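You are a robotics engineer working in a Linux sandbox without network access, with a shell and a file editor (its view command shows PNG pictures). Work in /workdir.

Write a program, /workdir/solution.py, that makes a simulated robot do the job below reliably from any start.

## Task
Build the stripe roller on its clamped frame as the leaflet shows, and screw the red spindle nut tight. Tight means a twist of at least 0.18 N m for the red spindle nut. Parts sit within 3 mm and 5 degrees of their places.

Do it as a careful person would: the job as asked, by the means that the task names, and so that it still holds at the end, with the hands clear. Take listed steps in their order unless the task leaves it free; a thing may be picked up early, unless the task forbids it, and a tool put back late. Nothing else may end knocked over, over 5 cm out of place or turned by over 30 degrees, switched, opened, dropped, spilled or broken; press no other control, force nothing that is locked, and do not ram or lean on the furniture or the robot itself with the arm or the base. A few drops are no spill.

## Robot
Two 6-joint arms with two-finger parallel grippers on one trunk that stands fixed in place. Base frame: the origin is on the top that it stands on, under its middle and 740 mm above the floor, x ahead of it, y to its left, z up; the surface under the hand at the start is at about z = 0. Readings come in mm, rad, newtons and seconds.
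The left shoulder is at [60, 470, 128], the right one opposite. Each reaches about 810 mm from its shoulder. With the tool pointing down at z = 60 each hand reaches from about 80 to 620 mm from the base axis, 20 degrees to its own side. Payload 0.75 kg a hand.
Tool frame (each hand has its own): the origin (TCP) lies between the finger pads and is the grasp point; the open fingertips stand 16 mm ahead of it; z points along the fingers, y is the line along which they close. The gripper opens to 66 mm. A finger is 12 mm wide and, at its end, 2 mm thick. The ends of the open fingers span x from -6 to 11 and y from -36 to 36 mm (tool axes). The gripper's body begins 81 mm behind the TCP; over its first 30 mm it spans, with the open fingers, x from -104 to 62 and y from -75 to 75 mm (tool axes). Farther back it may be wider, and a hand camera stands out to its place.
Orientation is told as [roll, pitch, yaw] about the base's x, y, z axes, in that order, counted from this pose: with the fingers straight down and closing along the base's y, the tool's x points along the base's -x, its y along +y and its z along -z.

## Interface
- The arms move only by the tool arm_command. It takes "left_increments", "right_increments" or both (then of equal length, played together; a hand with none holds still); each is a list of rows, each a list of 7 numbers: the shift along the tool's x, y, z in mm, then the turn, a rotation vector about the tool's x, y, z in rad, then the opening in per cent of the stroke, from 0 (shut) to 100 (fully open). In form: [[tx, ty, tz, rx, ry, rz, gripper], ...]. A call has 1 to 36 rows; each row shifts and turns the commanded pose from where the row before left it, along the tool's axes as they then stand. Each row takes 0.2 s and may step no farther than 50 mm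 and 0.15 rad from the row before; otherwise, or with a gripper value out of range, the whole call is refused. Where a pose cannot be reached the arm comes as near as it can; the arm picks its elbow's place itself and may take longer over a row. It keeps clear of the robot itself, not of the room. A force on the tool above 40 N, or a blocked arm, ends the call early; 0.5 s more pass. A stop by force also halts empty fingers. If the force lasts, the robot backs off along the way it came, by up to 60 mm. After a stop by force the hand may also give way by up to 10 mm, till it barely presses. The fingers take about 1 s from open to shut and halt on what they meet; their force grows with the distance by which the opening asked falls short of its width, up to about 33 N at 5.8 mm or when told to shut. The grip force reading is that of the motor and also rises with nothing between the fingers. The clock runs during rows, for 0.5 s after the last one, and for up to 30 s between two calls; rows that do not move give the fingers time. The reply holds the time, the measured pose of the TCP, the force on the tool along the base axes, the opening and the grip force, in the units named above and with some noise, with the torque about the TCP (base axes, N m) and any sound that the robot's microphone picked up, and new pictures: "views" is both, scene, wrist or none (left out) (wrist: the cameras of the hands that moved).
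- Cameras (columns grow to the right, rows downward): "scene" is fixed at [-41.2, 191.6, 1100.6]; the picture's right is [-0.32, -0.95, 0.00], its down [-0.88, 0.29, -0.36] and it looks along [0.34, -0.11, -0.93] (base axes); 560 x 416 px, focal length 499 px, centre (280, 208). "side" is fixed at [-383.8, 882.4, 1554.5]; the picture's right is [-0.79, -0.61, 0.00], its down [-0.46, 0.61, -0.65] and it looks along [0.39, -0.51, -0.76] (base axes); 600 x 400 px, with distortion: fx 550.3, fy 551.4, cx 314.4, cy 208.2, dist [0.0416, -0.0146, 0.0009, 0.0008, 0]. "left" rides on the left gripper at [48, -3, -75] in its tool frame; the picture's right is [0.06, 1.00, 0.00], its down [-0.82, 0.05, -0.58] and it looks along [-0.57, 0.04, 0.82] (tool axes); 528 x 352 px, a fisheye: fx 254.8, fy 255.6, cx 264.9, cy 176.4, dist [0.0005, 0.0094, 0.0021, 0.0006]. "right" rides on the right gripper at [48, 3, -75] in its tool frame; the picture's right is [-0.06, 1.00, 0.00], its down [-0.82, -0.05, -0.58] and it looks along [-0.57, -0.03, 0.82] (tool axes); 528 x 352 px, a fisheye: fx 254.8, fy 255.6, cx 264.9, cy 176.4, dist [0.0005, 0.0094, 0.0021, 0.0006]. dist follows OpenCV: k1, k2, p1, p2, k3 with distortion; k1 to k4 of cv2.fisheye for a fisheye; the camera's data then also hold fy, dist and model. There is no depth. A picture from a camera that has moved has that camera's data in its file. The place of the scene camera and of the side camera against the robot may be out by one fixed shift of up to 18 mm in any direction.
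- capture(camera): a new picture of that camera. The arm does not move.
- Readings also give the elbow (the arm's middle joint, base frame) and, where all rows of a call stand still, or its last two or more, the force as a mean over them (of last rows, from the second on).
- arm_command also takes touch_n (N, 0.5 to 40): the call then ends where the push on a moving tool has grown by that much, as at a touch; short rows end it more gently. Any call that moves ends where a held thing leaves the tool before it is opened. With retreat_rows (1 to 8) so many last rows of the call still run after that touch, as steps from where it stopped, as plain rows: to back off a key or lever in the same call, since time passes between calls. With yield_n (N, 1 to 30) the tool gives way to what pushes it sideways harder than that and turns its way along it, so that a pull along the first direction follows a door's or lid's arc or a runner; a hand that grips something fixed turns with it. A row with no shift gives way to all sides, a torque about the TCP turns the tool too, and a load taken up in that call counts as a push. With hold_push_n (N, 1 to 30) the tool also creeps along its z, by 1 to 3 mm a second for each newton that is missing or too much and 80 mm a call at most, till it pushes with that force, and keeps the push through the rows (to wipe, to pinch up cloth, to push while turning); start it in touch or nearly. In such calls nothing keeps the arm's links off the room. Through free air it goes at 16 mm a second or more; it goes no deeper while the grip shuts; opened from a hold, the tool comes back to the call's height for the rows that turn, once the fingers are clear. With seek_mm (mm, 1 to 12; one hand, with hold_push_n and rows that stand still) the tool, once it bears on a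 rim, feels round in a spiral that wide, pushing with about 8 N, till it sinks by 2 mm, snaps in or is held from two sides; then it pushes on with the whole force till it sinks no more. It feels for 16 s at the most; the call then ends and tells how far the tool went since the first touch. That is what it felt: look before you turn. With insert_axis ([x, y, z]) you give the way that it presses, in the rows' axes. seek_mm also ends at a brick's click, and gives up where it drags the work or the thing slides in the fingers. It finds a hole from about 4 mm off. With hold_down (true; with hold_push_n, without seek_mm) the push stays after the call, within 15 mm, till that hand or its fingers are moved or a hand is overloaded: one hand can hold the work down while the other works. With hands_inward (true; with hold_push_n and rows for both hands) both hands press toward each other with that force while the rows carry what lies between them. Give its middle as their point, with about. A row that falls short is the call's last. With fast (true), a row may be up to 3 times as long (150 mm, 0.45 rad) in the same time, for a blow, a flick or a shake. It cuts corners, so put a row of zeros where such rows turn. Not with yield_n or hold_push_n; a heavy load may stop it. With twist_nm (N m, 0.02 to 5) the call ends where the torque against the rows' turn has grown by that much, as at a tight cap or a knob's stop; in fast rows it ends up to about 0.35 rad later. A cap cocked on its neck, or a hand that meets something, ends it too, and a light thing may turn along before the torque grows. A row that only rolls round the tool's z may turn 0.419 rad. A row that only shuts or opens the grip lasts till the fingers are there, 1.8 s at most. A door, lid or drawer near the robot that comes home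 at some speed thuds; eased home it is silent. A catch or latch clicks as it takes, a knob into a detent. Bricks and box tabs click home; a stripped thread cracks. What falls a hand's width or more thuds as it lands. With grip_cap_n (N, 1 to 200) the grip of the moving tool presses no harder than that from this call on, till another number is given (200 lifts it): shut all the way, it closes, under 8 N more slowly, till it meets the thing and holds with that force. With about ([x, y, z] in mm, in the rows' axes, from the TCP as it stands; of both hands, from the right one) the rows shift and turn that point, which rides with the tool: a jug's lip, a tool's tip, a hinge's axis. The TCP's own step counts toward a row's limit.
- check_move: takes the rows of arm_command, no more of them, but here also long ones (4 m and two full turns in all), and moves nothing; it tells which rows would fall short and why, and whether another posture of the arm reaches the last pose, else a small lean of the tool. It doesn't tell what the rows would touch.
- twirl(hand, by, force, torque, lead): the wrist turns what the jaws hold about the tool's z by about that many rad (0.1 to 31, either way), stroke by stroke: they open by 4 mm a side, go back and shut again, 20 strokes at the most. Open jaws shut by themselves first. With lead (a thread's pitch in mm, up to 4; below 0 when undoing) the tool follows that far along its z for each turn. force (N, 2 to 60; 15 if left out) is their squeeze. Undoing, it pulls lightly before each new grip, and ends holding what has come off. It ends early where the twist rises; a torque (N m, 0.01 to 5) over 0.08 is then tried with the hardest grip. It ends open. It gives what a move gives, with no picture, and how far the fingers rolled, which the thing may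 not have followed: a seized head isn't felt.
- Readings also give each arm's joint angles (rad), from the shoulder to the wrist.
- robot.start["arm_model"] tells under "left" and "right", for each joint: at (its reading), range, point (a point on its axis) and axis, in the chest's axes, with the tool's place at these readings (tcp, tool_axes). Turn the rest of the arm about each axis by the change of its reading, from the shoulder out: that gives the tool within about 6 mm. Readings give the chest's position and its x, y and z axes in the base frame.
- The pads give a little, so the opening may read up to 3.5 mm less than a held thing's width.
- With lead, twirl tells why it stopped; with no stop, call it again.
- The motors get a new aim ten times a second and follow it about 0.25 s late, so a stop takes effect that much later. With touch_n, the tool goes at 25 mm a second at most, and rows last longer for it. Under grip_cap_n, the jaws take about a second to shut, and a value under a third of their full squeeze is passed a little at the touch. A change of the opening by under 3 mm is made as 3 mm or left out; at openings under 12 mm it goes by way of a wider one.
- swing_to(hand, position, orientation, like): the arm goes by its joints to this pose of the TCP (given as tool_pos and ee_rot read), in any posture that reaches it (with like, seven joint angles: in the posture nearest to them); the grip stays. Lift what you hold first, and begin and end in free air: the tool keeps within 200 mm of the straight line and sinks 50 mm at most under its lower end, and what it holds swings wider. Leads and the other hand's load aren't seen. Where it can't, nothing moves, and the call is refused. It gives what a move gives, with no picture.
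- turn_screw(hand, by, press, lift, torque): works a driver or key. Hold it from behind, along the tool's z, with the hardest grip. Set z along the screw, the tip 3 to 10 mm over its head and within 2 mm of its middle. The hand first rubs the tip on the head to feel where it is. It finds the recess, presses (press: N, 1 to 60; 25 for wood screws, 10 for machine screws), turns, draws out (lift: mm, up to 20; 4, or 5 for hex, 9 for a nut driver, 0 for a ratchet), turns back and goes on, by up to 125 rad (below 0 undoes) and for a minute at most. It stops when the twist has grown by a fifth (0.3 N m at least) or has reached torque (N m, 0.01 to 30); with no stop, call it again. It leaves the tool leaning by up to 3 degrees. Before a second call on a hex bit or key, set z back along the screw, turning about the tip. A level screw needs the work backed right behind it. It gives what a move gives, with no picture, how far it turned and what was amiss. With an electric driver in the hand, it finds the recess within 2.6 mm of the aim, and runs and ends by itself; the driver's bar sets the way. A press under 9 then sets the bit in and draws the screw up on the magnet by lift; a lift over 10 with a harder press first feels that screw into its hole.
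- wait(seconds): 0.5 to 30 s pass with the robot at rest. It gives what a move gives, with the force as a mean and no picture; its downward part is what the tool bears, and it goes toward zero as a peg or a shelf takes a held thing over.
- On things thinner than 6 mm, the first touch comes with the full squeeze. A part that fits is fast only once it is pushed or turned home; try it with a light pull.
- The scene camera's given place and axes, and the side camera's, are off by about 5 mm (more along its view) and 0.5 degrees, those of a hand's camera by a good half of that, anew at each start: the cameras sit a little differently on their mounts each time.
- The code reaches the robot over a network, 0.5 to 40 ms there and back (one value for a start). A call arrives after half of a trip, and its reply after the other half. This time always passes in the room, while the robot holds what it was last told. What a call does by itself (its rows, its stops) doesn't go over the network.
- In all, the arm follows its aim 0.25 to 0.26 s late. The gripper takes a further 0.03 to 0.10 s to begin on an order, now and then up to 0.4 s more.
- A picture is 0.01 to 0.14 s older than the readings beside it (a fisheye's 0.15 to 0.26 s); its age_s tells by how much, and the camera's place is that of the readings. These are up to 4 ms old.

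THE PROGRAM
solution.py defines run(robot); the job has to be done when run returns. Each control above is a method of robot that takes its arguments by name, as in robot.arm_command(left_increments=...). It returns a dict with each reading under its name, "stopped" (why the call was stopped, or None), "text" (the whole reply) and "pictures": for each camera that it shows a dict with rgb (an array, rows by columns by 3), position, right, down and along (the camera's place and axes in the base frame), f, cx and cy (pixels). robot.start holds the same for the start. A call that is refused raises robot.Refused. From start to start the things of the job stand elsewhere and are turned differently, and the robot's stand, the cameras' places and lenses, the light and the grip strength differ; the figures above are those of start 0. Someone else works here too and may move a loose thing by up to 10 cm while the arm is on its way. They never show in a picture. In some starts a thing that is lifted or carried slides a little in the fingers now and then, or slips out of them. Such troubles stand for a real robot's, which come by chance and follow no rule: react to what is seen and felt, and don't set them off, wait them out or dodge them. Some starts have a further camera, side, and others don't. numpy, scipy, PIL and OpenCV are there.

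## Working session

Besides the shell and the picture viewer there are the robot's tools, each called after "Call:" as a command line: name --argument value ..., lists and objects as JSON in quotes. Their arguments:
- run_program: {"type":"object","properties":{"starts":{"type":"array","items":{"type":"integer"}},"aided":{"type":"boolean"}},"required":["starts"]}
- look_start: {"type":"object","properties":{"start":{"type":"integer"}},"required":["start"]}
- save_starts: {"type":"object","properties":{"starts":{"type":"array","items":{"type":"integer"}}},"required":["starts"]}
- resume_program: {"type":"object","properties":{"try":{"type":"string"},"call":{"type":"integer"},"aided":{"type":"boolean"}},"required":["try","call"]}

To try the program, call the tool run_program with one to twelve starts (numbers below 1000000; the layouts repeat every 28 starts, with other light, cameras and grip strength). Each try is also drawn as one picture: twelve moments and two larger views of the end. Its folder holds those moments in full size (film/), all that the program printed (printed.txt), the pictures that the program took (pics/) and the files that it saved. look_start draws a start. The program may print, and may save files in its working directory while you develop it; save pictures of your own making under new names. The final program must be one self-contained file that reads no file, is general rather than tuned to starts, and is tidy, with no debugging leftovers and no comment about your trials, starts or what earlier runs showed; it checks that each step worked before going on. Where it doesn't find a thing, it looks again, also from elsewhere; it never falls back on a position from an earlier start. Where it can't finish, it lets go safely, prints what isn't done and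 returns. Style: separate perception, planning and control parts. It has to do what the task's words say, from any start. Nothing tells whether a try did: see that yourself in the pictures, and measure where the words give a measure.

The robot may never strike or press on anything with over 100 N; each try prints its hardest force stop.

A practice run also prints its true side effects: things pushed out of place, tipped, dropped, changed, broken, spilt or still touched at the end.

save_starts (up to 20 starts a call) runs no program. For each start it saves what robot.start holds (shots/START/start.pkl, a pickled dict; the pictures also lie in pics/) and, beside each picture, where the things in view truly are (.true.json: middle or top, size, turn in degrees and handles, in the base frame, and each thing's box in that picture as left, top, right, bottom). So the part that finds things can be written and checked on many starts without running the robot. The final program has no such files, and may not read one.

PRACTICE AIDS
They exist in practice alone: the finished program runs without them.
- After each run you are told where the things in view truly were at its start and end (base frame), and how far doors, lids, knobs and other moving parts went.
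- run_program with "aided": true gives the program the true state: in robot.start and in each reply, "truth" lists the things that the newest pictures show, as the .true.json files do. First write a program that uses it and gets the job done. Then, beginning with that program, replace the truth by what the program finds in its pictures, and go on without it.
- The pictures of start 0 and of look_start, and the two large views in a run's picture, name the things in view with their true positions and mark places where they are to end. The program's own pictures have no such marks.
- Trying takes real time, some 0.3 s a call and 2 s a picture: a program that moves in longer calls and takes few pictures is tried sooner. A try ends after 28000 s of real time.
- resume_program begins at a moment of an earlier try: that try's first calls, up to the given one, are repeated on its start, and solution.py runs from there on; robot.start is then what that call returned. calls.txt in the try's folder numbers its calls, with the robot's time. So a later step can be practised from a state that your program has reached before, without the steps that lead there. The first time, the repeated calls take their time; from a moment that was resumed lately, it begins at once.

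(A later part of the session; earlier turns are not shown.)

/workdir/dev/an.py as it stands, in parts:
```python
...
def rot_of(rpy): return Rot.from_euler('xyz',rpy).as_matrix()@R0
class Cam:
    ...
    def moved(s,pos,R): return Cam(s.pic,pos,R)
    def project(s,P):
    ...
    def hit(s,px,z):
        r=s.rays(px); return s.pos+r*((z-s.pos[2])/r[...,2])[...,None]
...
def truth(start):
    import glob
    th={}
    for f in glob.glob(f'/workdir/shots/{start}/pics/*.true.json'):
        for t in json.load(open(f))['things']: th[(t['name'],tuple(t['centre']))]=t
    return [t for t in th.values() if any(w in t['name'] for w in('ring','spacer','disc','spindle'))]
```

View /workdir/tmp/a.png

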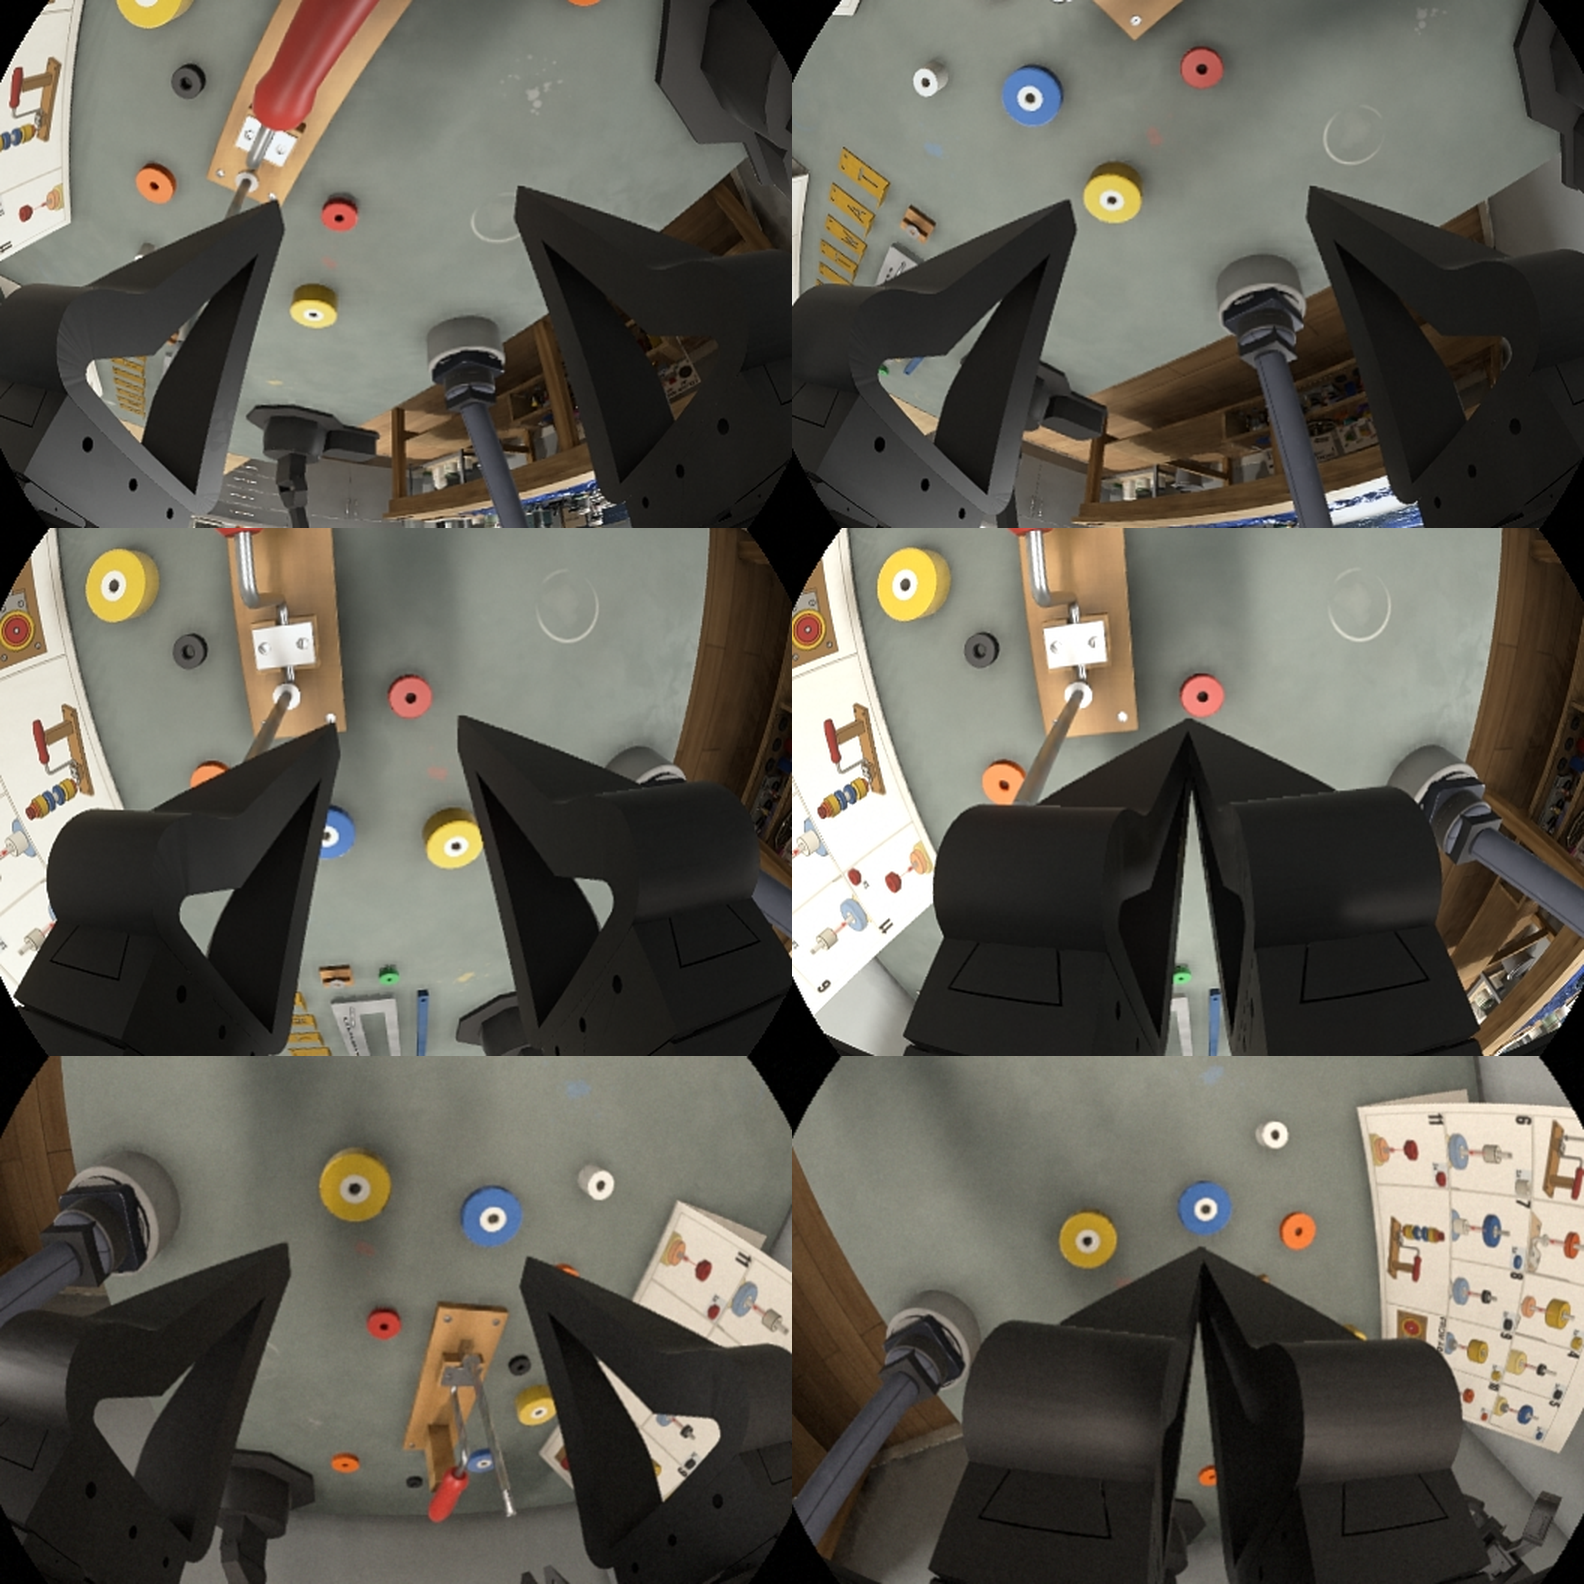

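```bash
cd /workdir && python3 - <<'EOF'
import sys; sys.path.insert(0,'dev')
from an import *; from mont import mont
rows=[]
for i in range(28,88):
    s=pickle.load(open(f'shots/{i}/start.pkl','rb'))
    im=s['pictures']['scene']['rgb']
    T=[t for t in json.load(open(f'shots/{i}/pics/000_scene.true.json'))['things'] if any(w in t['name'] for w in('ring','spacer','disc','spindle'))]
    T.sort(key=lambda t:t['name'])
    row=np.zeros((32,32*10,3),np.uint8)
    for k,t in enumerate(T):
        if 'box' not in t: continue
        b=t['box']; c=((b[0]+b[2])/2,(b[1]+b[3])/2)
        row[:,k*32:k*32+32]=cv2.getRectSubPix(im,(32,32),c)
    rows.append(row)
W=np.hstack([np.vstack(rows[k*20:k*20+20]) for k in range(3)])
cv2.imwrite('tmp/a.png',cv2.resize(W,None,fx=1.75,fy=1.75,interpolation=cv2.INTER_CUBIC)[...,::-1])
EOF
```

```text
(no output)
```

View /workdir/tmp/a.png

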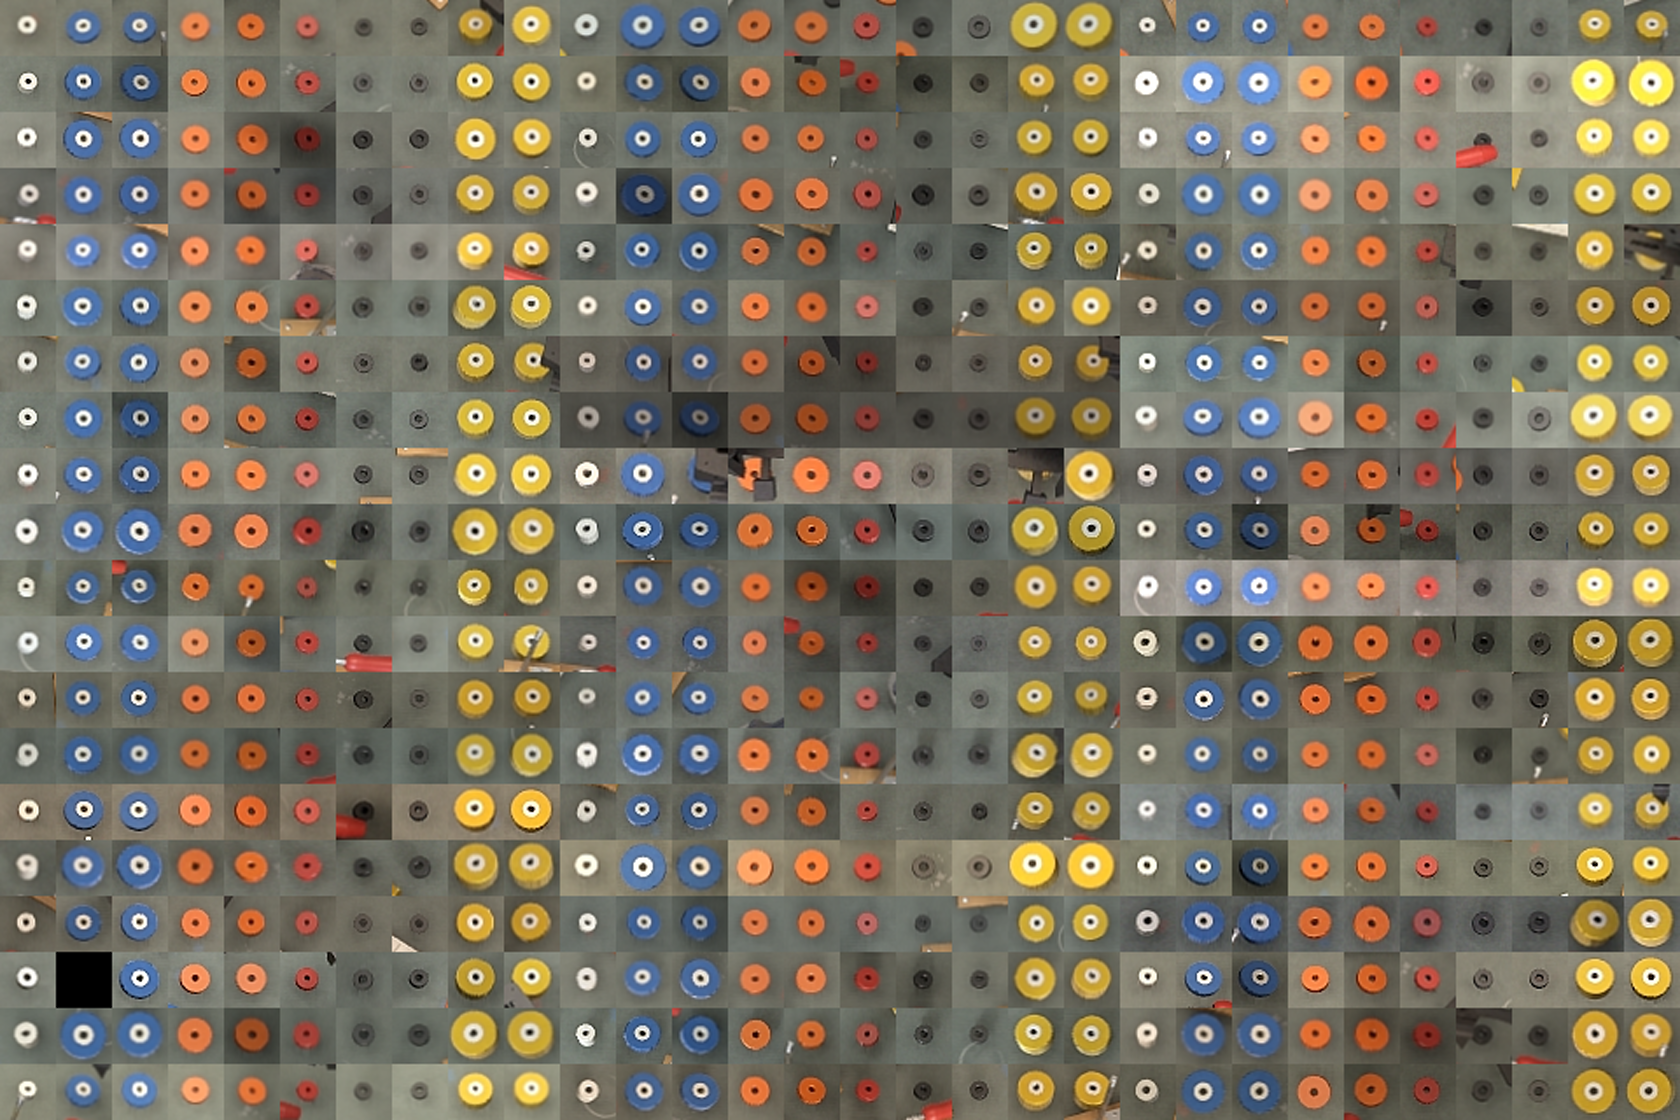

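```bash
cd /workdir && cat >> dev/an.py <<'EOF'

KINDS={'orange end disc':(20,10,0),'wide yellow ring':(26.5,26,11),'short black spacer':(13,10,0),'narrow blue ring':(26.5,13,11),'long white spacer':(13,20,0),'red spindle nut':(16,16,0)}
class Chain:
    def __init__(s,start,h):
        m=start['arm_model'][h]; idx=[0,1,3,4,5,6]; s.idx=idx
        C=np.array(start['chest position'])*0+[0,0,128.]
        s.at=np.array(m['at'])[idx]; s.pt=np.array(m['point'])[idx]+C; s.ax=np.array(m['axis'])[idx]; s.ax/=np.linalg.norm(s.ax,axis=1,keepdims=True)
        s.tcp=np.array(m['tcp'])+C; u,_,v=np.linalg.svd(np.array(m['tool_axes']).T); s.R=u@v; s.range=np.array(m['range'])[idx]
    def fk(s,q,full=False):
        R=np.eye(3); t=np.zeros(3); A=[];P=[]
        for i in range(6):
            A.append(R@s.ax[i]); P.append(R@s.pt[i]+t)
            Ri=Rot.from_rotvec(s.ax[i]*(q[i]-s.at[i])).as_matrix()
            t=R@(s.pt[i]-Ri@s.pt[i])+t; R=R@Ri
        if full: return R@s.tcp+t,R@s.R,np.array(A),np.array(P)
        return R@s.tcp+t,R@s.R
def balanced(rgb):
    im=rgb.astype(np.float32)
    return im
def hsv_ev(img):
    hsv=cv2.cvtColor(img.astype(np.float32)/255,cv2.COLOR_RGB2HSV); h,sat,v=hsv[...,0],hsv[...,1],hsv[...,2]
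    h=np.where(h>300,h-360,h)
    return {'orange end disc':(h>10)&(h<30)&(sat>.5),'wide yellow ring':(h>38)&(h<62)&(sat>.5),'narrow blue ring':(h>195)&(h<235)&(sat>.35),'red spindle nut':(h>-20)&(h<10)&(sat>.35)}
def sample(img,px):
    px=px.astype(np.float32)
    return cv2.remap(img,px[...,0],px[...,1],cv2.INTER_LINEAR,borderMode=cv2.BORDER_REPLICATE)
def edges(img,pts,nrm,w):
    s=np.arange(-w-1,w+1.01,0.5)
    prof=sample(img,pts[:,None]+nrm[:,None]*s[None,:,None])
    g=np.linalg.norm(prof[:,2:]-prof[:,:-2],axis=-1); s=s[1:-1]
    k=np.clip(np.argmax(g*np.exp(-.5*(s/w)**2),1),1,len(s)-2); i=np.arange(len(pts))
    a,b,c=g[i,k-1],g[i,k],g[i,k+1]
    off=s[k]+0.5*np.clip(0.5*(a-c)/np.minimum(a-2*b+c,-1e-6),-1,1)
    return pts+nrm*off[:,None],b
def fit_circle(cam,img,C,radii,w=2.5,free_r=True):
    C=np.array(C,float); ph=np.linspace(0,2*np.pi,40,endpoint=False); U=np.stack([np.cos(ph),np.sin(ph),0*ph],1); T=np.stack([-np.sin(ph),np.cos(ph),0*ph],1)
    radii=np.array(radii,float)
    for it in range(3):
        E=[];N=[]
        for r in radii:
            p=cam.project(C+r*U); t=cam.project(C+r*U+0.01*T)-p; n=np.stack([t[:,1],-t[:,0]],1); n/=np.linalg.norm(n,axis=1,keepdims=True)
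            e,g=edges(img,p,n,w if it==0 else 1.5); E.append(e);N.append(n)
        def res(x): return np.concatenate([((cam.project(np.r_[x[:2],C[2]]+r*U)-e)*n).sum(1) for r,e,n in zip(x[2:],E,N)])
        o=least_squares(res,np.r_[C[:2],radii],loss='soft_l1',f_scale=0.3); C[:2]=o.x[:2]; radii=o.x[2:]
    return C,radii,np.sqrt(np.mean(o.fun**2))
EOF
cat > dev/obs.py <<'EOF'
import sys; sys.path.insert(0,'dev')
from an import *
def observations(run,start):
    L=pickle.load(open(f'runs/{run}/log.pkl','rb')); T=truth(start); out=[]
    for i,(n,kw,r) in enumerate(L):
        for h in ('left','right'):
            if h not in r.get('pictures',{}) or h+'_tool_pos' not in r: continue
            cam=Cam(r['pictures'][h]); img=cv2.GaussianBlur(cam.rgb.astype(np.float32),(0,0),0.6); ev=hsv_ev(cv2.GaussianBlur(cam.rgb,(0,0),0.8))
            for j,t in enumerate(T):
                if t['name'] not in ev: continue
                R,H,hub=KINDS[t['name']]; C=np.r_[t['centre'][:2],H]
                px=cam.project(C); d=np.linalg.norm(C-cam.pos)
                if d>480 or (cam.pos[2]-H)/d<0.5: continue
                m=ev[t['name']].astype(np.uint8)
                cs,hi=cv2.findContours(m,cv2.RETR_CCOMP,cv2.CHAIN_APPROX_NONE)
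                best=None
                gray=img.mean(-1)
                for c,hh in zip(cs,hi[0] if hi is not None else []):
                    if hh[3]>=0: continue
                    a=cv2.contourArea(c); ae=np.pi*(R*255/d)**2*(cam.pos[2]-H)/d
                    M=cv2.moments(c)
                    if not .75*ae<a<2.2*ae or a<0.93*cv2.contourArea(cv2.convexHull(c)): continue
                    cc=np.array([M['m10'],M['m01']])/M['m00']
                    if np.linalg.norm(cc-px)>35: continue
                    if c[:,0,0].min()<2 or c[:,0,1].min()<2: continue
                    mm=np.zeros_like(m); cv2.drawContours(mm,[c],-1,1,-1); mm=cv2.erode(mm,np.ones((5,5),np.uint8))
                    s=cv2.GaussianBlur(gray,(0,0),255/d*2.5)-cv2.GaussianBlur(gray,(0,0),255/d*5); s[mm==0]=1e9
                    y,x=np.unravel_index(np.argmin(s),s.shape); best=np.array([x,y],float)
                if best is None: continue
                C2,rr,e=fit_circle(cam,img,cam.hit(best,H),[hub,4.6] if hub else [4.6])
                if e<0.25: out.append(dict(i=i,h=h,j=j,px=cam.project(C2),rr=rr,e=e,name=t['name'],d=d))
    return L,T,out
if __name__=='__main__':
    for s in (0,12,25):
        L,T,o=observations(f'005_start{s}',s)
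        pickle.dump(o,open(f'tmp/obs{s}.pkl','wb'))
        print(s,len(o))
        for k in KINDS:
            x=[q['rr'] for q in o if q['name']==k and q['d']<350]
            if x: print(k,len(x),np.mean(x,0).round(2),np.std(x,0).round(2))
EOF
python3 dev/obs.py
```

```text
0 95
orange end disc 7 [4.1] [0.15]
wide yellow ring 5 [11.24  4.04] [0.09 0.06]
narrow blue ring 10 [11.36  4.03] [0.05 0.08]
12 142
orange end disc 25 [4.57] [0.24]
wide yellow ring 26 [10.66  4.24] [0.14 0.14]
narrow blue ring 6 [11.21  4.21] [0.31 0.22]
red spindle nut 5 [4.09] [0.1]
25 142
orange end disc 1 [4.67] [0.]
wide yellow ring 29 [10.99  4.31] [0.14 0.22]
narrow blue ring 15 [11.12  4.14] [0.11 0.13]
red spindle nut 26 [3.83] [0.07]
```

```bash
cd /workdir && cat > dev/kfit.py <<'EOF'
import sys; sys.path.insert(0,'dev')
from an import *
def nominal_mount(h):
    s=1 if h=='right' else -1
    R=np.array([[-0.06*s,1,0],[-0.818,-0.049*s,-0.574],[-0.574,-0.035*s,0.818]]).T; u,_,v=np.linalg.svd(R)
    return np.array([47.55,2.85*s,-75.2]),u@v
def grav(ch,q):
    p,R,A,P=ch.fk(q,True)
    ms=[(0.8,(P[1]+P[2])/2,2),(0.5,(P[2]+P[4])/2,3),(0.7,p-R[:,2]*120,6)]
    tau=np.zeros(6)
    for m,c,n in ms:
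        for i in range(n): tau[i]+=A[i]@np.cross((c-P[i])/1000,[0,0,-9.81*m])
    return tau
if __name__=='__main__':
  for s in (0,12,25):
    L=pickle.load(open(f'runs/005_start{s}/log.pkl','rb')); T=truth(s); O=pickle.load(open(f'tmp/obs{s}.pkl','rb'))
    for h in ('right','left'):
        ch=Chain(L[0][2],h); o=[q for q in O if q['h']==h]
        ids=sorted({q['i'] for q in o})
        Q={i:np.array(L[i][2][h+'_joint angles'])[ch.idx] for i in ids}
        fkerr=np.array([ch.fk(Q[i])[0]-L[i][2][h+'_tool_pos'] for i in ids])
        print(s,h,len(ids),len(o),'fk err',fkerr.mean(0).round(2),fkerr.std(0).round(2))
        G={i:grav(ch,Q[i]) for i in ids}
        cams={i:Cam(L[i][2]['pictures'][h]) for i in ids}
        def poses(x,i):
            dq=np.radians(x[:6]+x[12:18]*G[i])
            p0,Ra=ch.fk(Q[i]); p1,Rb=ch.fk(Q[i]+dq); D=Rb@Ra.T
            c=cams[i]; pos=p1+D@(c.pos-p0)+Rb@x[6:9]; R=D@c.R@Rot.from_rotvec(np.radians(x[9:12])).as_matrix()
            return c.moved(pos,R),p1-p0,np.degrees(Rot.from_matrix(D).as_rotvec())
        def res(x):
            P=np.array([np.r_[t['centre'][:2],KINDS[t['name']][1]] for t in T]); P[:,:2]+=x[18:].reshape(-1,2)
            cc={i:poses(x,i)[0] for i in ids}
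            r=[cc[q['i']].project(P[q['j']])-q['px'] for q in o]
            return np.r_[np.ravel(r)/0.5,x[:6]/3,x[6:9]/2,x[9:12]/0.4,x[12:18]/2,x[18:]/0.3]
        f=least_squares(res,np.zeros(18+2*len(T)),loss='soft_l1')
        r=f.fun[:2*len(o)].reshape(-1,2)*0.5
        print('  rms',np.sqrt((r**2).mean(0)).round(2),'med',np.median(abs(r),0).round(2),'off',f.x[:6].round(2),'mount',f.x[6:12].round(2),'compl',f.x[12:18].round(2))
        print('  dp',poses(f.x,ids[3])[1].round(1),poses(f.x,ids[3])[2].round(2))
        if s==25:
            for i in ids: print('   ',i,G[i].round(2),[tuple(r[k].round(1).tolist()) for k,q in enumerate(o) if q['i']==i])
EOF
python3 dev/kfit.py
```

```text
0 right 38 73 fk err [-0.05 -0.02  0.13] [0.3  0.25 0.26]
  rms [0.89 1.09] med [0.32 0.25] off [-0.02  0.07  0.56  0.15 -0.04  1.04] mount [ 0.28 -0.58  0.04 -0.17  0.11  0.09] compl [-0.    0.03 -0.2   0.12  0.04 -0.  ]
  dp [ 0.2  0.6 -1.4] [-0.11  0.33 -1.03]
0 left 14 22 fk err [0.06 0.   0.12] [0.21 0.2  0.3 ]
  rms [0.4  0.39] med [0.18 0.23] off [ 0.11  0.2  -2.38 -0.4   1.55 -0.98] mount [ 0.33  4.11 -0.22 -0.27 -0.19 -0.2 ] compl [-0.    0.07  0.47  0.2   0.02  0.  ]
  dp [0.1 1.3 1.5] [ 1.23 -0.27 -0.97]
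12 right 39 110 fk err [ 0.03  0.04 -0.03] [0.23 0.21 0.3 ]
  rms [1.05 0.7 ] med [0.31 0.47] off [ 0.58 -1.69  0.53 -0.34 -1.24 -5.69] mount [-0.36  2.45  1.01 -0.05 -0.17 -0.35] compl [ 0.    0.2  -0.01  2.18  1.2   0.  ]
  dp [-1.   2.7  2.6] [ 1.26 -2.05  5.92]
12 left 15 32 fk err [ 0.11  0.14 -0.28] [0.26 0.24 0.31]
  rms [0.38 0.34] med [0.15 0.2 ] off [-2.1  -0.06 -0.23  4.24  1.02  1.97] mount [-1.28  0.51 -1.09  0.19  0.23  0.1 ] compl [-0.    0.13  0.14 -0.91 -0.26  0.  ]
  dp [-1.1  1.7 -2.5] [-1.76  4.68  3.6 ]
25 right 37 100 fk err [ 0.1   0.08 -0.01] [0.24 0.21 0.27]
  rms [0.5  0.53] med [0.25 0.33] off [-0.74 -0.19  0.11  1.49  1.44  3.18] mount [ 2.34 -0.46 -0.54  0.26 -0.01  0.12] compl [ 0.   -0.01 -0.2   0.4   0.85 -0.  ]
  dp [-2.4 -1.9  4.6] [ 0.29  2.58 -3.43]
    1 [ 0.    5.91  2.45  0.   -0.12 -0.  ] [(-0.3, -2.0), (-0.2, -0.8), (0.2, -1.1)]
    2 [ 0.    5.93  2.46 -0.   -0.13 -0.  ] [(-0.4, 0.1), (-0.0, 0.4), (-0.5, 0.1)]
    3 [ 0.    4.85  2.74 -0.08 -0.01 -0.  ] [(0.0, -0.1), (-0.1, 0.5), (0.1, 0.1), (-0.4, 0.0)]
    4 [ 0.    3.3   2.89 -0.14  0.1   0.  ] [(-0.6, 1.0)]
    5 [ 0.    5.28  2.59 -0.08  0.06  0.  ] [(0.1, 0.2)]
    6 [ 0.    4.57  2.66  0.   -0.11 -0.  ] [(-0.2, 0.2), (-0.5, 0.5), (-0.6, 0.3)]
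    7 [ 0.    5.57  2.6  -0.09  0.03 -0.  ] [(-0.1, -0.2), (-0.5, 0.3)]
    8 [ 0.    4.22  2.84 -0.09  0.05  0.  ] [(-0.1, -0.2), (-0.2, -0.6), (-0.3, 0.1)]
    9 [ 0.    6.18  2.42 -0.01 -0.07 -0.  ] [(-2.0, -1.5), (-1.1, -0.7)]
    10 [ 0.    5.1   2.88 -0.12  0.15  0.  ] [(0.3, -0.3), (0.3, 0.3), (0.5, -0.5)]
    11 [ 0.    4.03  2.78 -0.07  0.05  0.  ] [(-0.7, 0.2)]
    12 [ 0.    3.39  2.87 -0.19  0.07  0.  ] [(0.3, -0.5), (0.4, -0.1), (0.7, -0.2)]
    13 [ 0.    4.39  2.7   0.01 -0.04 -0.  ] [(-0.0, 0.7), (0.0, 0.9), (0.0, -0.2), (0.1, 0.7)]
    14 [ 0.    5.89  2.45  0.01 -0.11 -0.  ] [(-0.5, 1.2), (0.8, 0.5), (1.7, -0.8), (-0.2, -1.4)]
    15 [ 0.    5.92  2.43  0.01 -0.1  -0.  ] [(0.4, 0.3), (0.7, 0.4), (0.8, 0.3), (0.7, 0.3)]
    16 [ 0.    3.81  2.89 -0.08  0.1  -0.  ] [(0.2, 0.2), (0.4, 0.3), (0.4, -0.0)]
    17 [ 0.    3.56  2.74 -0.02 -0.05 -0.  ] [(-0.1, -0.2), (-0.2, 0.1), (0.1, 0.1), (-0.1, 0.4)]
    18 [ 0.    2.18  2.82 -0.06  0.03 -0.  ] [(-0.2, -0.4), (-0.1, 0.0)]
    19 [ 0.    4.44  2.81 -0.08  0.02  0.  ] [(0.3, -0.3), (0.2, 0.2), (0.4, -0.0)]
    20 [ 0.    3.82  2.92 -0.13  0.12 -0.  ] [(0.1, -0.5), (0.4, 0.5)]
    22 [ 0.    2.92  2.76 -0.04 -0.04 -0.  ] [(0.3, 0.3), (0.4, 0.5)]
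    23 [ 0.    4.47  2.74 -0.02 -0.06 -0.  ] [(0.2, -0.6), (0.2, -0.5), (0.2, -0.6)]
    25 [ 0.    4.56  2.73 -0.02 -0.07 -0.  ] [(-1.1, 1.0), (-0.8, 1.0), (-0.9, 1.1)]
    27 [ 0.    4.46  2.74 -0.02 -0.06 -0.  ] [(0.4, -0.7)]
    29 [ 0.    4.61  2.73 -0.02 -0.07 -0.  ] [(-0.2, 0.1), (-0.2, 0.1), (-0.3, 0.4), (-0.1, 0.4)]
    31 [ 0.    4.48  2.74 -0.01 -0.06 -0.  ] [(0.2, -0.4), (0.2, -0.6), (0.4, -0.4), (0.2, -0.6)]
    33 [ 0.    4.49  2.74 -0.02 -0.05 -0.  ] [(-0.5, -0.1), (-0.0, 0.4), (0.2, 0.5), (-0.0, 0.3)]
    35 [ 0.    4.52  2.73 -0.02 -0.06 -0.  ] [(0.0, -0.1), (-0.1, 0.1), (-0.1, -0.0)]
    37 [ 0.    4.52  2.74 -0.02 -0.06 -0.  ] [(-0.1, -0.3), (-0.1, -0.1)]
    39 [ 0.    4.56  2.73 -0.02 -0.07 -0.  ] [(-0.6, -0.3), (-0.7, -0.4)]
    41 [ 0.    4.48  2.74 -0.01 -0.06 -0.  ] [(-0.8, -0.1), (-0.8, -0.3), (-0.9, -0.1)]
    43 [ 0.    4.48  2.74 -0.02 -0.06 -0.  ] [(0.2, -0.2), (0.1, -0.1)]
    45 [ 0.    4.45  2.74 -0.02 -0.06 -0.  ] [(0.9, -0.0), (0.6, 0.3)]
    47 [ 0.    4.54  2.73 -0.02 -0.07 -0.  ] [(0.7, 0.1), (0.8, 0.4), (0.8, 0.5)]
    48 [ 0.    4.54  2.73 -0.02 -0.07 -0.  ] [(-0.1, -0.3), (-0.1, -0.0), (-0.1, -0.1)]
    49 [ 0.    4.53  2.73 -0.02 -0.06 -0.  ] [(-0.0, -0.4), (-0.0, -0.2)]
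    50 [ 0.    4.53  2.73 -0.02 -0.06 -0.  ] [(-0.0, -0.3), (-0.0, -0.2)]
25 left 15 42 fk err [-0.02 -0.04  0.02] [0.24 0.23 0.3 ]
  rms [0.34 0.34] med [0.18 0.15] off [-0.48 -0.57 -0.08 -0.32  1.36  1.86] mount [ 3.13 -1.6   0.08 -0.16 -0.09 -0.05] compl [-0.    0.08 -0.01  0.12  1.42 -0.  ]
  dp [-0.1  6.8  1.4] [0.99 0.9  2.15]
    53 [ 0.    4.07  2.87  0.01  0.08 -0.  ] [(0.2, -0.4), (-0.3, -0.1)]
    54 [ 0.    4.75  2.84  0.02  0.05 -0.  ] [(-0.0, -0.4), (0.2, -0.8)]
    55 [ 0.    3.91  2.91  0.    0.14 -0.  ] [(-0.0, 0.1), (0.1, 0.5), (0.5, 0.0)]
    56 [ 0.    4.08  2.9  -0.06  0.11 -0.  ] [(-0.1, 0.3), (-0.0, 0.4), (0.0, -0.1)]
    57 [ 0.    3.37  2.98  0.    0.19 -0.  ] [(-0.5, 0.3), (-0.3, 0.1)]
    58 [ 0.    5.43  2.63  0.08  0.04 -0.  ] [(-0.7, 0.2), (-0.3, -0.1), (-0.3, -0.4)]
    59 [ 0.    3.62  2.81  0.01  0.02 -0.  ] [(0.6, 0.4), (1.1, -0.1)]
    60 [ 0.    4.45  2.9   0.01  0.17 -0.  ] [(-0.6, -0.2), (-0.3, -0.6)]
    61 [ 0.    3.51  3.04  0.01  0.26 -0.  ] [(-0.3, -0.2), (-0.1, 0.0), (0.2, -0.1), (0.1, -0.1)]
    62 [ 0.    4.86  2.82  0.01  0.07 -0.  ] [(-0.1, 0.9), (-0.0, 1.0), (0.2, 0.7)]
    63 [ 0.    3.35  2.95  0.01  0.19 -0.  ] [(-0.1, 0.0), (0.2, 0.2), (0.7, 0.0), (0.3, -0.1)]
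    64 [0.   5.08 2.71 0.12 0.04 0.  ] [(-0.5, -0.2), (-0.5, -0.0)]
    65 [0.   5.12 2.71 0.11 0.04 0.  ] [(0.2, 0.1), (0.2, -0.2), (-0.0, -0.2), (0.1, 0.1)]
    66 [0.   5.12 2.71 0.12 0.04 0.  ] [(0.0, 0.1), (0.1, -0.0), (0.0, -0.2)]
    67 [0.   5.12 2.71 0.12 0.04 0.  ] [(0.1, 0.1), (0.1, -0.0), (-0.1, 0.1)]
```

```bash
cd /workdir && cat >> dev/an.py <<'EOF'
def ik(ch,p,R,q):
    q=np.array(q,float)
    for _ in range(30):
        p0,Ra,A,P=ch.fk(q,True)
        e=np.r_[p-p0,200*Rot.from_matrix(R@Ra.T).as_rotvec()]
        if np.abs(e).max()<0.01: break
        J=np.vstack([np.cross(A,p0-P).T,200*A.T])
        q+=np.linalg.solve(J.T@J+np.eye(6)*1,J.T@e)
    return q
EOF
python3 - <<'EOF'
import sys; sys.path.insert(0,'dev')
from an import *
np.set_printoptions(linewidth=200,suppress=True)
L=pickle.load(open('runs/004_start0/log.pkl','rb'))
ch=Chain(L[0][2],'right'); prev=None
for i,(n,kw,r) in enumerate(L[1:36],1):
    if 'right_tool_pos' not in r: continue
    q=np.array(r['right_joint angles'])[ch.idx]
    qm=ik(ch,np.array(r['right_tool_pos']),rot_of(r['right_ee_rot']),q)
    qc=ik(ch,*kw['cmd']['right'],q)
    print(i,kw['tag'].ljust(12),'dcmd',(np.zeros(6) if prev is None else (qc-prev)*1000).round(1),'err',((q-qc)*1000).round(1)); prev=qc
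EOF
```

```text
1 still        dcmd [0. 0. 0. 0. 0. 0.] err [ 0.3 -0.8 -0.3 -1.4  0.3  0.2]
2 still        dcmd [0. 0. 0. 0. 0. 0.] err [ 0.3 -0.8 -0.3 -1.4  0.3  0.2]
3              dcmd [ 193.4  137.4 -145.3    0.6   -5.4 -677.1] err [-3.2 -4.2  8.  -3.   0.6  3.3]
4 still        dcmd [-0.  0. -0.  0.  0. -0.] err [-1.1 -4.2  6.  -3.   0.6 -0.7]
5 still        dcmd [0. 0. 0. 0. 0. 0.] err [-1.1 -4.2  6.  -3.   0.6 -0.7]
6              dcmd [-0.  0. -0. -0.  0. -0.] err [-1.1 -2.2  4.1 -3.   0.6 -0.7]
7              dcmd [  83.1  323.2 -350.3    0.1   27.1   83.1] err [-0.3 -4.4  8.4 -3.1 -1.5 -4.9]
8              dcmd [   0.   -29.2  147.4   -0.  -118.2   -0. ] err [ -0.3  24.8 -13.1  -3.1   9.7  -4.9]
9 [1, 0, 0]    dcmd [-1.8  2.5 -3.8 -0.   1.3 -1.8] err [ 1.5 20.3 -9.3 -3.1  8.4 -3.1]
10 [1, 0, 0]    dcmd [-1.8  2.5 -3.8 -0.   1.3 -1.8] err [ 3.3 17.8 -5.4 -3.1  5.1 -1.3]
11 [1, 0, 0]    dcmd [-1.8  2.5 -3.9 -0.   1.3 -1.8] err [ 5.  15.2 -1.6 -3.1  3.8  0.5]
12 [1, 0, 0]    dcmd [-1.8  2.5 -3.9 -0.   1.3 -1.8] err [ 4.8 12.7  2.3 -3.1  2.4  2.2]
13 [1, 0, 0]    dcmd [-1.8  2.6 -3.9 -0.   1.4 -1.8] err [ 4.6 10.1  6.2 -3.   1.1  2. ]
14 [-1, 0, 0]   dcmd [ 1.8 -2.6  3.9  0.  -1.4  1.8] err [ 2.8 12.7  0.3 -3.1  4.4  0.2]
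15 [-1, 0, 0]   dcmd [ 1.8 -2.5  3.9  0.  -1.3  1.8] err [ 1.  15.2 -3.6 -3.1  5.8 -1.5]
16 [-1, 0, 0]   dcmd [ 1.8 -2.5  3.9  0.  -1.3  1.8] err [-0.7 17.8 -7.4 -3.1  7.1 -3.3]
17 [-1, 0, 0]   dcmd [ 1.8 -2.5  3.8  0.  -1.3  1.8] err [ -2.5  20.3 -11.3  -3.1   6.4  -5.1]
18 [-1, 0, 0]   dcmd [ 1.8 -2.5  3.8  0.  -1.3  1.8] err [ -0.3  21.8 -13.1  -3.1   6.7  -2.9]
19 [0, 1, 0]    dcmd [ 1.3  3.3 -5.1  0.   1.7  1.3] err [-1.6 18.5 -6.  -3.1  5.  -4.2]
20 [0, 1, 0]    dcmd [ 1.3  3.4 -5.1  0.   1.8  1.3] err [-0.9 15.1 -0.9 -3.1  3.2 -4.5]
21 [0, 1, 0]    dcmd [ 1.3  3.4 -5.2  0.   1.8  1.3] err [-1.2 11.7  2.3 -3.1  1.5 -3.8]
22 [0, 1, 0]    dcmd [ 1.3  3.4 -5.2  0.   1.8  1.3] err [-2.6  8.3  5.5 -3.1 -0.3 -5.2]
23 [0, -2, 0]   dcmd [-2.6 -6.8 10.4 -0.  -3.6 -2.6] err [ 0.1 15.1 -4.9 -3.1  3.2 -2.5]
24 [0, -2, 0]   dcmd [-2.7 -6.7 10.2 -0.  -3.5 -2.7] err [  2.7  21.8 -15.1  -3.1   6.7   0.1]
25 [0, -2, 0]   dcmd [-2.7 -6.6 10.1 -0.  -3.4 -2.7] err [  4.4  26.5 -16.2  -3.1  10.2   0.8]
26 [0, 0, 1]    dcmd [-0.   0.7 -4.4  0.   3.7  0. ] err [  4.4  25.8 -11.8  -3.1   6.5   0.8]
27 [0, 0, 1]    dcmd [-0.   0.7 -4.4  0.   3.7  0. ] err [ 4.4 25.1 -7.4 -3.1  2.7 -0.2]
28 [0, 0, 1]    dcmd [ 0.   0.7 -4.4  0.   3.7  0. ] err [ 2.4 22.4 -3.  -3.1  2.  -0.2]
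29 [0, 0, -2]   dcmd [ 0.  -1.4  8.8 -0.  -7.5 -0. ] err [  2.4  23.8 -11.8  -3.1   9.5  -0.2]
30 [0, 0, -2]   dcmd [-0.  -1.3  8.7 -0.  -7.4 -0. ] err [  2.4  25.1 -11.5  -3.1   7.9  -0.2]
31 [0, 0, -2]   dcmd [-0.  -1.2  8.6 -0.  -7.4 -0. ] err [  2.4  26.3 -13.1  -3.1   7.2  -0.2]
33              dcmd [   8.9  125.5 -156.1    0.    30.6    8.9] err [-3.5  0.8  3.  -3.1  0.6 -6.1]
34              dcmd [  14.  -330.9  486.5   -0.  -155.6   14. ] err [ 0.4 18.8 -8.5 -3.1  4.2 -2.1]
35              dcmd [   0.     9.9 -130.1    0.   120.3    0. ] err [ 0.4  8.9  9.6 -3.1 -4.  -2.2]
```

```bash
mkdir -p /workdir/src && cd /workdir && cat > dev/kin.py <<'EOF'
import numpy as np, pickle, time, os, sys, math
from scipy.spatial.transform import Rotation as Rot
R0=np.diag([-1.,1.,-1.])
LOG=[]
def rot_of(rpy): return Rot.from_euler('xyz',rpy).as_matrix()@R0
def turn(v):
    x,y,z=v; a=math.sqrt(x*x+y*y+z*z)
    if a<1e-12: return np.eye(3)
    x,y,z=x/a,y/a,z/a; c,s=math.cos(a),math.sin(a); t=1-c
    return np.array([[t*x*x+c,t*x*y-s*z,t*x*z+s*y],[t*x*y+s*z,t*y*y+c,t*y*z-s*x],[t*x*z-s*y,t*y*z+s*x,t*z*z+c]])
def rvec(R): return Rot.from_matrix(R).as_rotvec()
def tool_R(yaw,tilt=0.): return turn([0,0,yaw])@turn([0,-tilt,0])@R0
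IDX=[0,1,3,4,5,6]
class Chain:
    def __init__(s,start,h):
        m=start['arm_model'][h]; C=np.array([0,0,128.])
        s.at=np.array(m['at'])[IDX]; s.pt=np.array(m['point'])[IDX]+C; s.ax=np.array(m['axis'])[IDX]; s.ax/=np.linalg.norm(s.ax,axis=1,keepdims=True)
        s.tcp=np.array(m['tcp'])+C; u,_,v=np.linalg.svd(np.array(m['tool_axes']).T); s.R=u@v; s.range=np.array(m['range'])[IDX]
    def fk(s,q,full=False):
        R=np.eye(3); t=np.zeros(3); A=[];P=[]
        for i in range(6):
            A.append(R@s.ax[i]); P.append(R@s.pt[i]+t)
            Ri=turn(s.ax[i]*(q[i]-s.at[i]))
            t=R@(s.pt[i]-Ri@s.pt[i])+t; R=R@Ri
        if full: return R@s.tcp+t,R@s.R,np.array(A),np.array(P)
        return R@s.tcp+t,R@s.R
    def ik(s,p,R,q):
        q=np.array(q,float)
        for _ in range(40):
            p0,Ra,A,P=s.fk(q,True)
            e=np.r_[p-p0,200*rvec(R@Ra.T)]
            if np.abs(e).max()<0.005: return q
            J=np.vstack([np.cross(A,p0-P).T,200*A.T])
            q+=np.clip(np.linalg.solve(J.T@J+np.eye(6)*4,J.T@e),-.4,.4)
        return None
    def ok(s,q,m=0.06): return q is not None and np.all(q>s.range[:,0]+m) and np.all(q<s.range[:,1]-m) and q[2]>0.3
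class X:
    def __init__(s,robot):
        s.r=robot; s.last=robot.start; s.grip={'left':100,'right':100}
        s.cmd={h:s.pose(h) for h in('left','right')}
        s.ch={h:Chain(robot.start,h) for h in('left','right')}
        LOG.append(('start',{},robot.start))
    def pose(s,h): return np.array(s.last[h+'_tool_pos'],float),rot_of(s.last[h+'_ee_rot'])
    def q(s,h): return np.array(s.last[h+'_joint angles'])[IDX]
    def call(s,name,tag='',**kw):
        r=getattr(s.r,name)(**kw)
        if 'right_tool_pos' in r: s.last=r
        LOG.append((name,dict(kw,tag=tag,cmd={h:(p.copy(),R.copy()) for h,(p,R) in s.cmd.items()}),r))
        return r
    def feasible(s,h,p,R):
        p0,Ra=s.cmd[h]; rv=rvec(Ra.T@R); q=s.q(h)
        for t in np.linspace(0,1,8):
            q=s.ch[h].ik(p0+t*(np.array(p)-p0),Ra@turn(rv*t),q)
            if not s.ch[h].ok(q): return False
        return True
    def rows(s,h,p,R,step=30,astep=0.12,grip=None):
        p0,Ra=s.cmd[h]
        p=np.array(p,float); rv=rvec(Ra.T@R)
        n=int(max(1,np.ceil(np.linalg.norm(p-p0)/step),np.ceil(np.linalg.norm(rv)/astep)))
        if grip is not None: s.grip[h]=grip
        rows=[];Rc=Ra
        for i in range(n):
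            rows.append(list(map(float,Rc.T@(p-p0)/n))+list(map(float,rv/n))+[float(s.grip[h])])
            Rc=Rc@turn(rv/n)
        s.cmd[h]=(p,R)
        return rows
    def go(s,h,p,R,step=30,grip=None,still=0,tag='',**kw):
        if not s.feasible(h,p,R): print('infeasible',h,p,tag); return None
        rows=s.rows(h,p,R,step,grip=grip)
        rows+=[[0.]*6+[float(s.grip[h])]]*still
        while len(rows)>36:
            s.call('arm_command',**{h+'_increments':rows[:36]}); rows=rows[36:]
        r=s.call('arm_command',tag=tag,**{h+'_increments':rows},**kw)
        s.show(h,tag)
        ex=[k+': '+str(r[k]) for k in r if 'reach' in k or 'short' in k]
        if ex: print(ex)
        if r['stopped'] or ex: s.cmd[h]=s.pose(h)
        return r
    def show(s,h,tag=''):
        p,R=s.pose(h); pc,Rc=s.cmd[h]
        print(f"{len(LOG)-1:3d} t={s.last['t']:.1f} {h} {tag} pos",p.round(1),'err',(p-pc).round(1),'rerr',np.degrees(rvec(R@Rc.T)).round(2),'F',s.last[h+'_ft_force'],'op',s.last[h+'_opening'],s.last[h+'_finger_force'],s.last['stopped'])
def save():
    pickle.dump(LOG,open('log.pkl','wb'))
    print('.'*1500)
EOF
cat > dev/e3.py <<'EOF'
def run(robot):
    x=X(robot); h='right'
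    rng=np.random.default_rng(2)
    try:
        def pose(h,p,dyaw=0,tilt=0):
            sh=np.array([60,470 if h=='left' else -470])
            return tool_R(np.arctan2(p[1]-sh[1],p[0]-sh[0])+np.radians(dyaw),np.radians(tilt))
        n=0
        while n<20:
            p=[rng.uniform(160,340),rng.uniform(-300,-40),rng.uniform(235,300)]
            R=pose(h,p,rng.uniform(-80,80),rng.uniform(-22,22))
            if x.feasible(h,p,R): x.go(h,p,R,views='wrist',still=2); n+=1
        c=np.array([290,-150,240.]); R=pose(h,c,0,0)
        x.go(h,c,R,views='wrist',still=2)
        for d in ([12,-10,0],[-12,10,0],[10,12,0],[-10,-12,0],[0,0,20],[0,0,-12])*2:
            x.go(h,c+d,R); x.go(h,c,R,views='wrist',still=2)
        for ax in np.vstack([np.eye(3),-np.eye(3)]):
            x.go(h,c,R@turn(ax*0.1)); x.go(h,c,R,views='wrist',still=2)
        # close-ups of parts
        x.go(h,[190,-230,240],pose(h,[190,-230]))
        for p in ([192,-232],[202,-114],[212,-18]):
            for z in (90,50): x.go(h,[*p,z],pose(h,p),views='wrist',still=2)
            x.go(h,[*p,90],pose(h,p))
        x.go(h,[212,-100,240],pose(h,[212,-100]))
        x.go(h,[330,-125,235],tool_R(0.42),views='both',still=2)
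        x.go('left',[280,200,300],tool_R(-0.9))
        x.go('left',[260,100,260],tool_R(-1.1,0.7),views='wrist',still=2)
        x.go('left',[290,0,230],tool_R(-1.15,0.8),views='wrist',still=2)
        x.go('left',[305,-40,200],tool_R(-1.15,0.8),views='wrist',still=2)
        x.go('left',[305,-60,170],tool_R(-1.15,0.8),views='both',still=2)
        x.go('left',[260,100,260],tool_R(-1.1,0.9),views='wrist',still=2)
        x.go(h,[330,-125,235],tool_R(0.42+1.57)); x.call('capture',camera='left'); x.call('capture',camera='side'); x.call('capture',camera='scene')
        x.go(h,[300,-300,280],tool_R(0.6))
        n=0
        x.go('left',[260,120,200],tool_R(-1.1,0.2))
        while n<14:
            p=[rng.uniform(200,400),rng.uniform(20,180),rng.uniform(110,260)]
            R=pose('left',p,rng.uniform(-60,60),rng.uniform(-15,25))
            if x.feasible('left',p,R): x.go('left',p,R,views='wrist',still=2); n+=1
    finally:
        save()
EOF
cat dev/kin.py dev/e3.py > solution.py
```

```text
(no output)
```

Call:
run_program --starts '[28,56]'

```text
start 28: the program ran to its end; ended at 166 s after 95 calls; force stops 0; side effects: none; picture: runs/009_start28/film.png
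truly, at the start (base frame, mm): orange end disc middle [384.0, 147.0, 5.0], turned 12.0 degrees; wide yellow ring middle [428.0, -276.0, 13.0], turned -86.0 degrees; short black spacer middle [202.0, -114.0, 5.0], turned -140.0 degrees; narrow blue ring middle [428.0, -29.0, 7.0], turned -15.0 degrees; long white spacer middle [212.0, -18.0, 10.0], turned 162.0 degrees; narrow blue ring middle [434.0, -179.0, 7.0], turned -40.0 degrees; short black spacer middle [293.0, -45.0, 5.0], turned 87.0 degrees; wide yellow ring middle [264.0, 147.0, 13.0], turned 6.0 degrees; orange end disc middle [192.0, -232.0, 5.0], turned -55.0 degrees; red spindle nut middle [94.0, -46.0, 8.0], turned -84.0 degrees; stencil frame middle [313.0, 510.0, 22.0], turned -90.0 degrees; blue clamp bar middle [227.0, 510.0, 6.0], turned -90.0 degrees; blank stencil middle [432.0, 510.0, 8.0], turned -89.0 degrees; letter stencil middle [435.0, 441.0, 8.0], turned -88.0 degrees; letter stencil middle [432.0, 372.0, 8.0], turned -92.0 degrees; letter stencil middle [435.0, 579.0, 8.0], turned -92.0 degrees
truly, at the end (base frame, mm): orange end disc middle [384.0, 147.0, 5.0], turned 12.0 degrees; wide yellow ring middle [428.0, -276.0, 13.0], turned -86.0 degrees; short black spacer middle [202.0, -114.0, 5.0], turned -140.0 degrees; narrow blue ring middle [428.0, -29.0, 7.0], turned -15.0 degrees; long white spacer middle [212.0, -18.0, 10.0], turned 162.0 degrees; narrow blue ring middle [434.0, -179.0, 7.0], turned -40.0 degrees; short black spacer middle [293.0, -45.0, 5.0], turned 87.0 degrees; wide yellow ring middle [264.0, 147.0, 13.0], turned 6.0 degrees; orange end disc middle [192.0, -232.0, 5.0], turned -55.0 degrees; red spindle nut middle [94.0, -46.0, 8.0], turned -84.0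 degrees; green thumb nut middle [273.0, 244.0, 8.0], turned 90.0 degrees; steel washer middle [340.0, 242.0, 17.0], turned 90.0 degrees; washer rest middle [340.0, 242.0, 8.0], turned -90.0 degrees; letter stencil middle [432.0, 234.0, 8.0], turned -88.0 degrees; letter stencil middle [435.0, 303.0, 8.0], turned -89.0 degrees; letter stencil middle [432.0, 372.0, 8.0], turned -92.0 degrees
e
 88 t=148.7 left  pos [221.2  20.6 241.1] err [ 0.1  0.1 -4.9] rerr [ 0.73 -0.57 -0.13] F [-5.1, 12.7, -6.7] op 66.1 0.1 None
 89 t=151.7 left  pos [253.   93.  225.1] err [ 1.4 -1.5 -7.6] rerr [1.57 0.03 0.11] F [4.3, -7.2, 2.9] op 66.1 0.1 None
 90 t=154.0 left  pos [389.   59.4 204.6] err [ 0.2  0.3 -1.5] rerr [ 0.83 -0.21 -0.18] F [-6.4, 9.0, -4.3] op 66.1 0.0 None
 91 t=156.2 left  pos [216.   94.  189.8] err [-1.4 -1.2 -8.5] rerr [ 1.46 -0.21 -0.09] F [2.6, -7.9, 1.4] op 66.1 0.1 None
 92 t=158.3 left  pos [375.7  61.3 129.9] err [-2.6  2.7 -3.1] rerr [ 1.06 -0.2   0.28] F [-5.8, 7.7, -2.2] op 66.1 0.1 None
 93 t=161.7 left  pos [393.2 132.8 206.9] err [  1.1  -0.9 -13.9] rerr [ 1.63  0.86 -0.22] F [0.0, 0.4, -4.1] op 66.1 0.1 None
 94 t=164.6 left  pos [254.5  91.5 146.6] err [ 2.6  3.9 -7.7] rerr [1.4  0.27 0.23] F [3.9, -7.2, 1.0] op 66.1 0.1 None
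 95 t=166.3 left  pos [230.9 106.3 200.2] err [  0.2   3.4 -11.4] rerr [ 1.99  0.06 -0.13] F [0.7, -0.4, -4.5] op 66.1 0.0 None
............................................................................................................................................................................................................................................................................................................................................................................................................................................................................................................................................................................................................................................................................................................................................................................................................................................................................................................................................................................................................................................................................................................................................................................................................................................................................................................................................................................................................................................................................................................................................................

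start 56: the simulator could not run this start; take another
```

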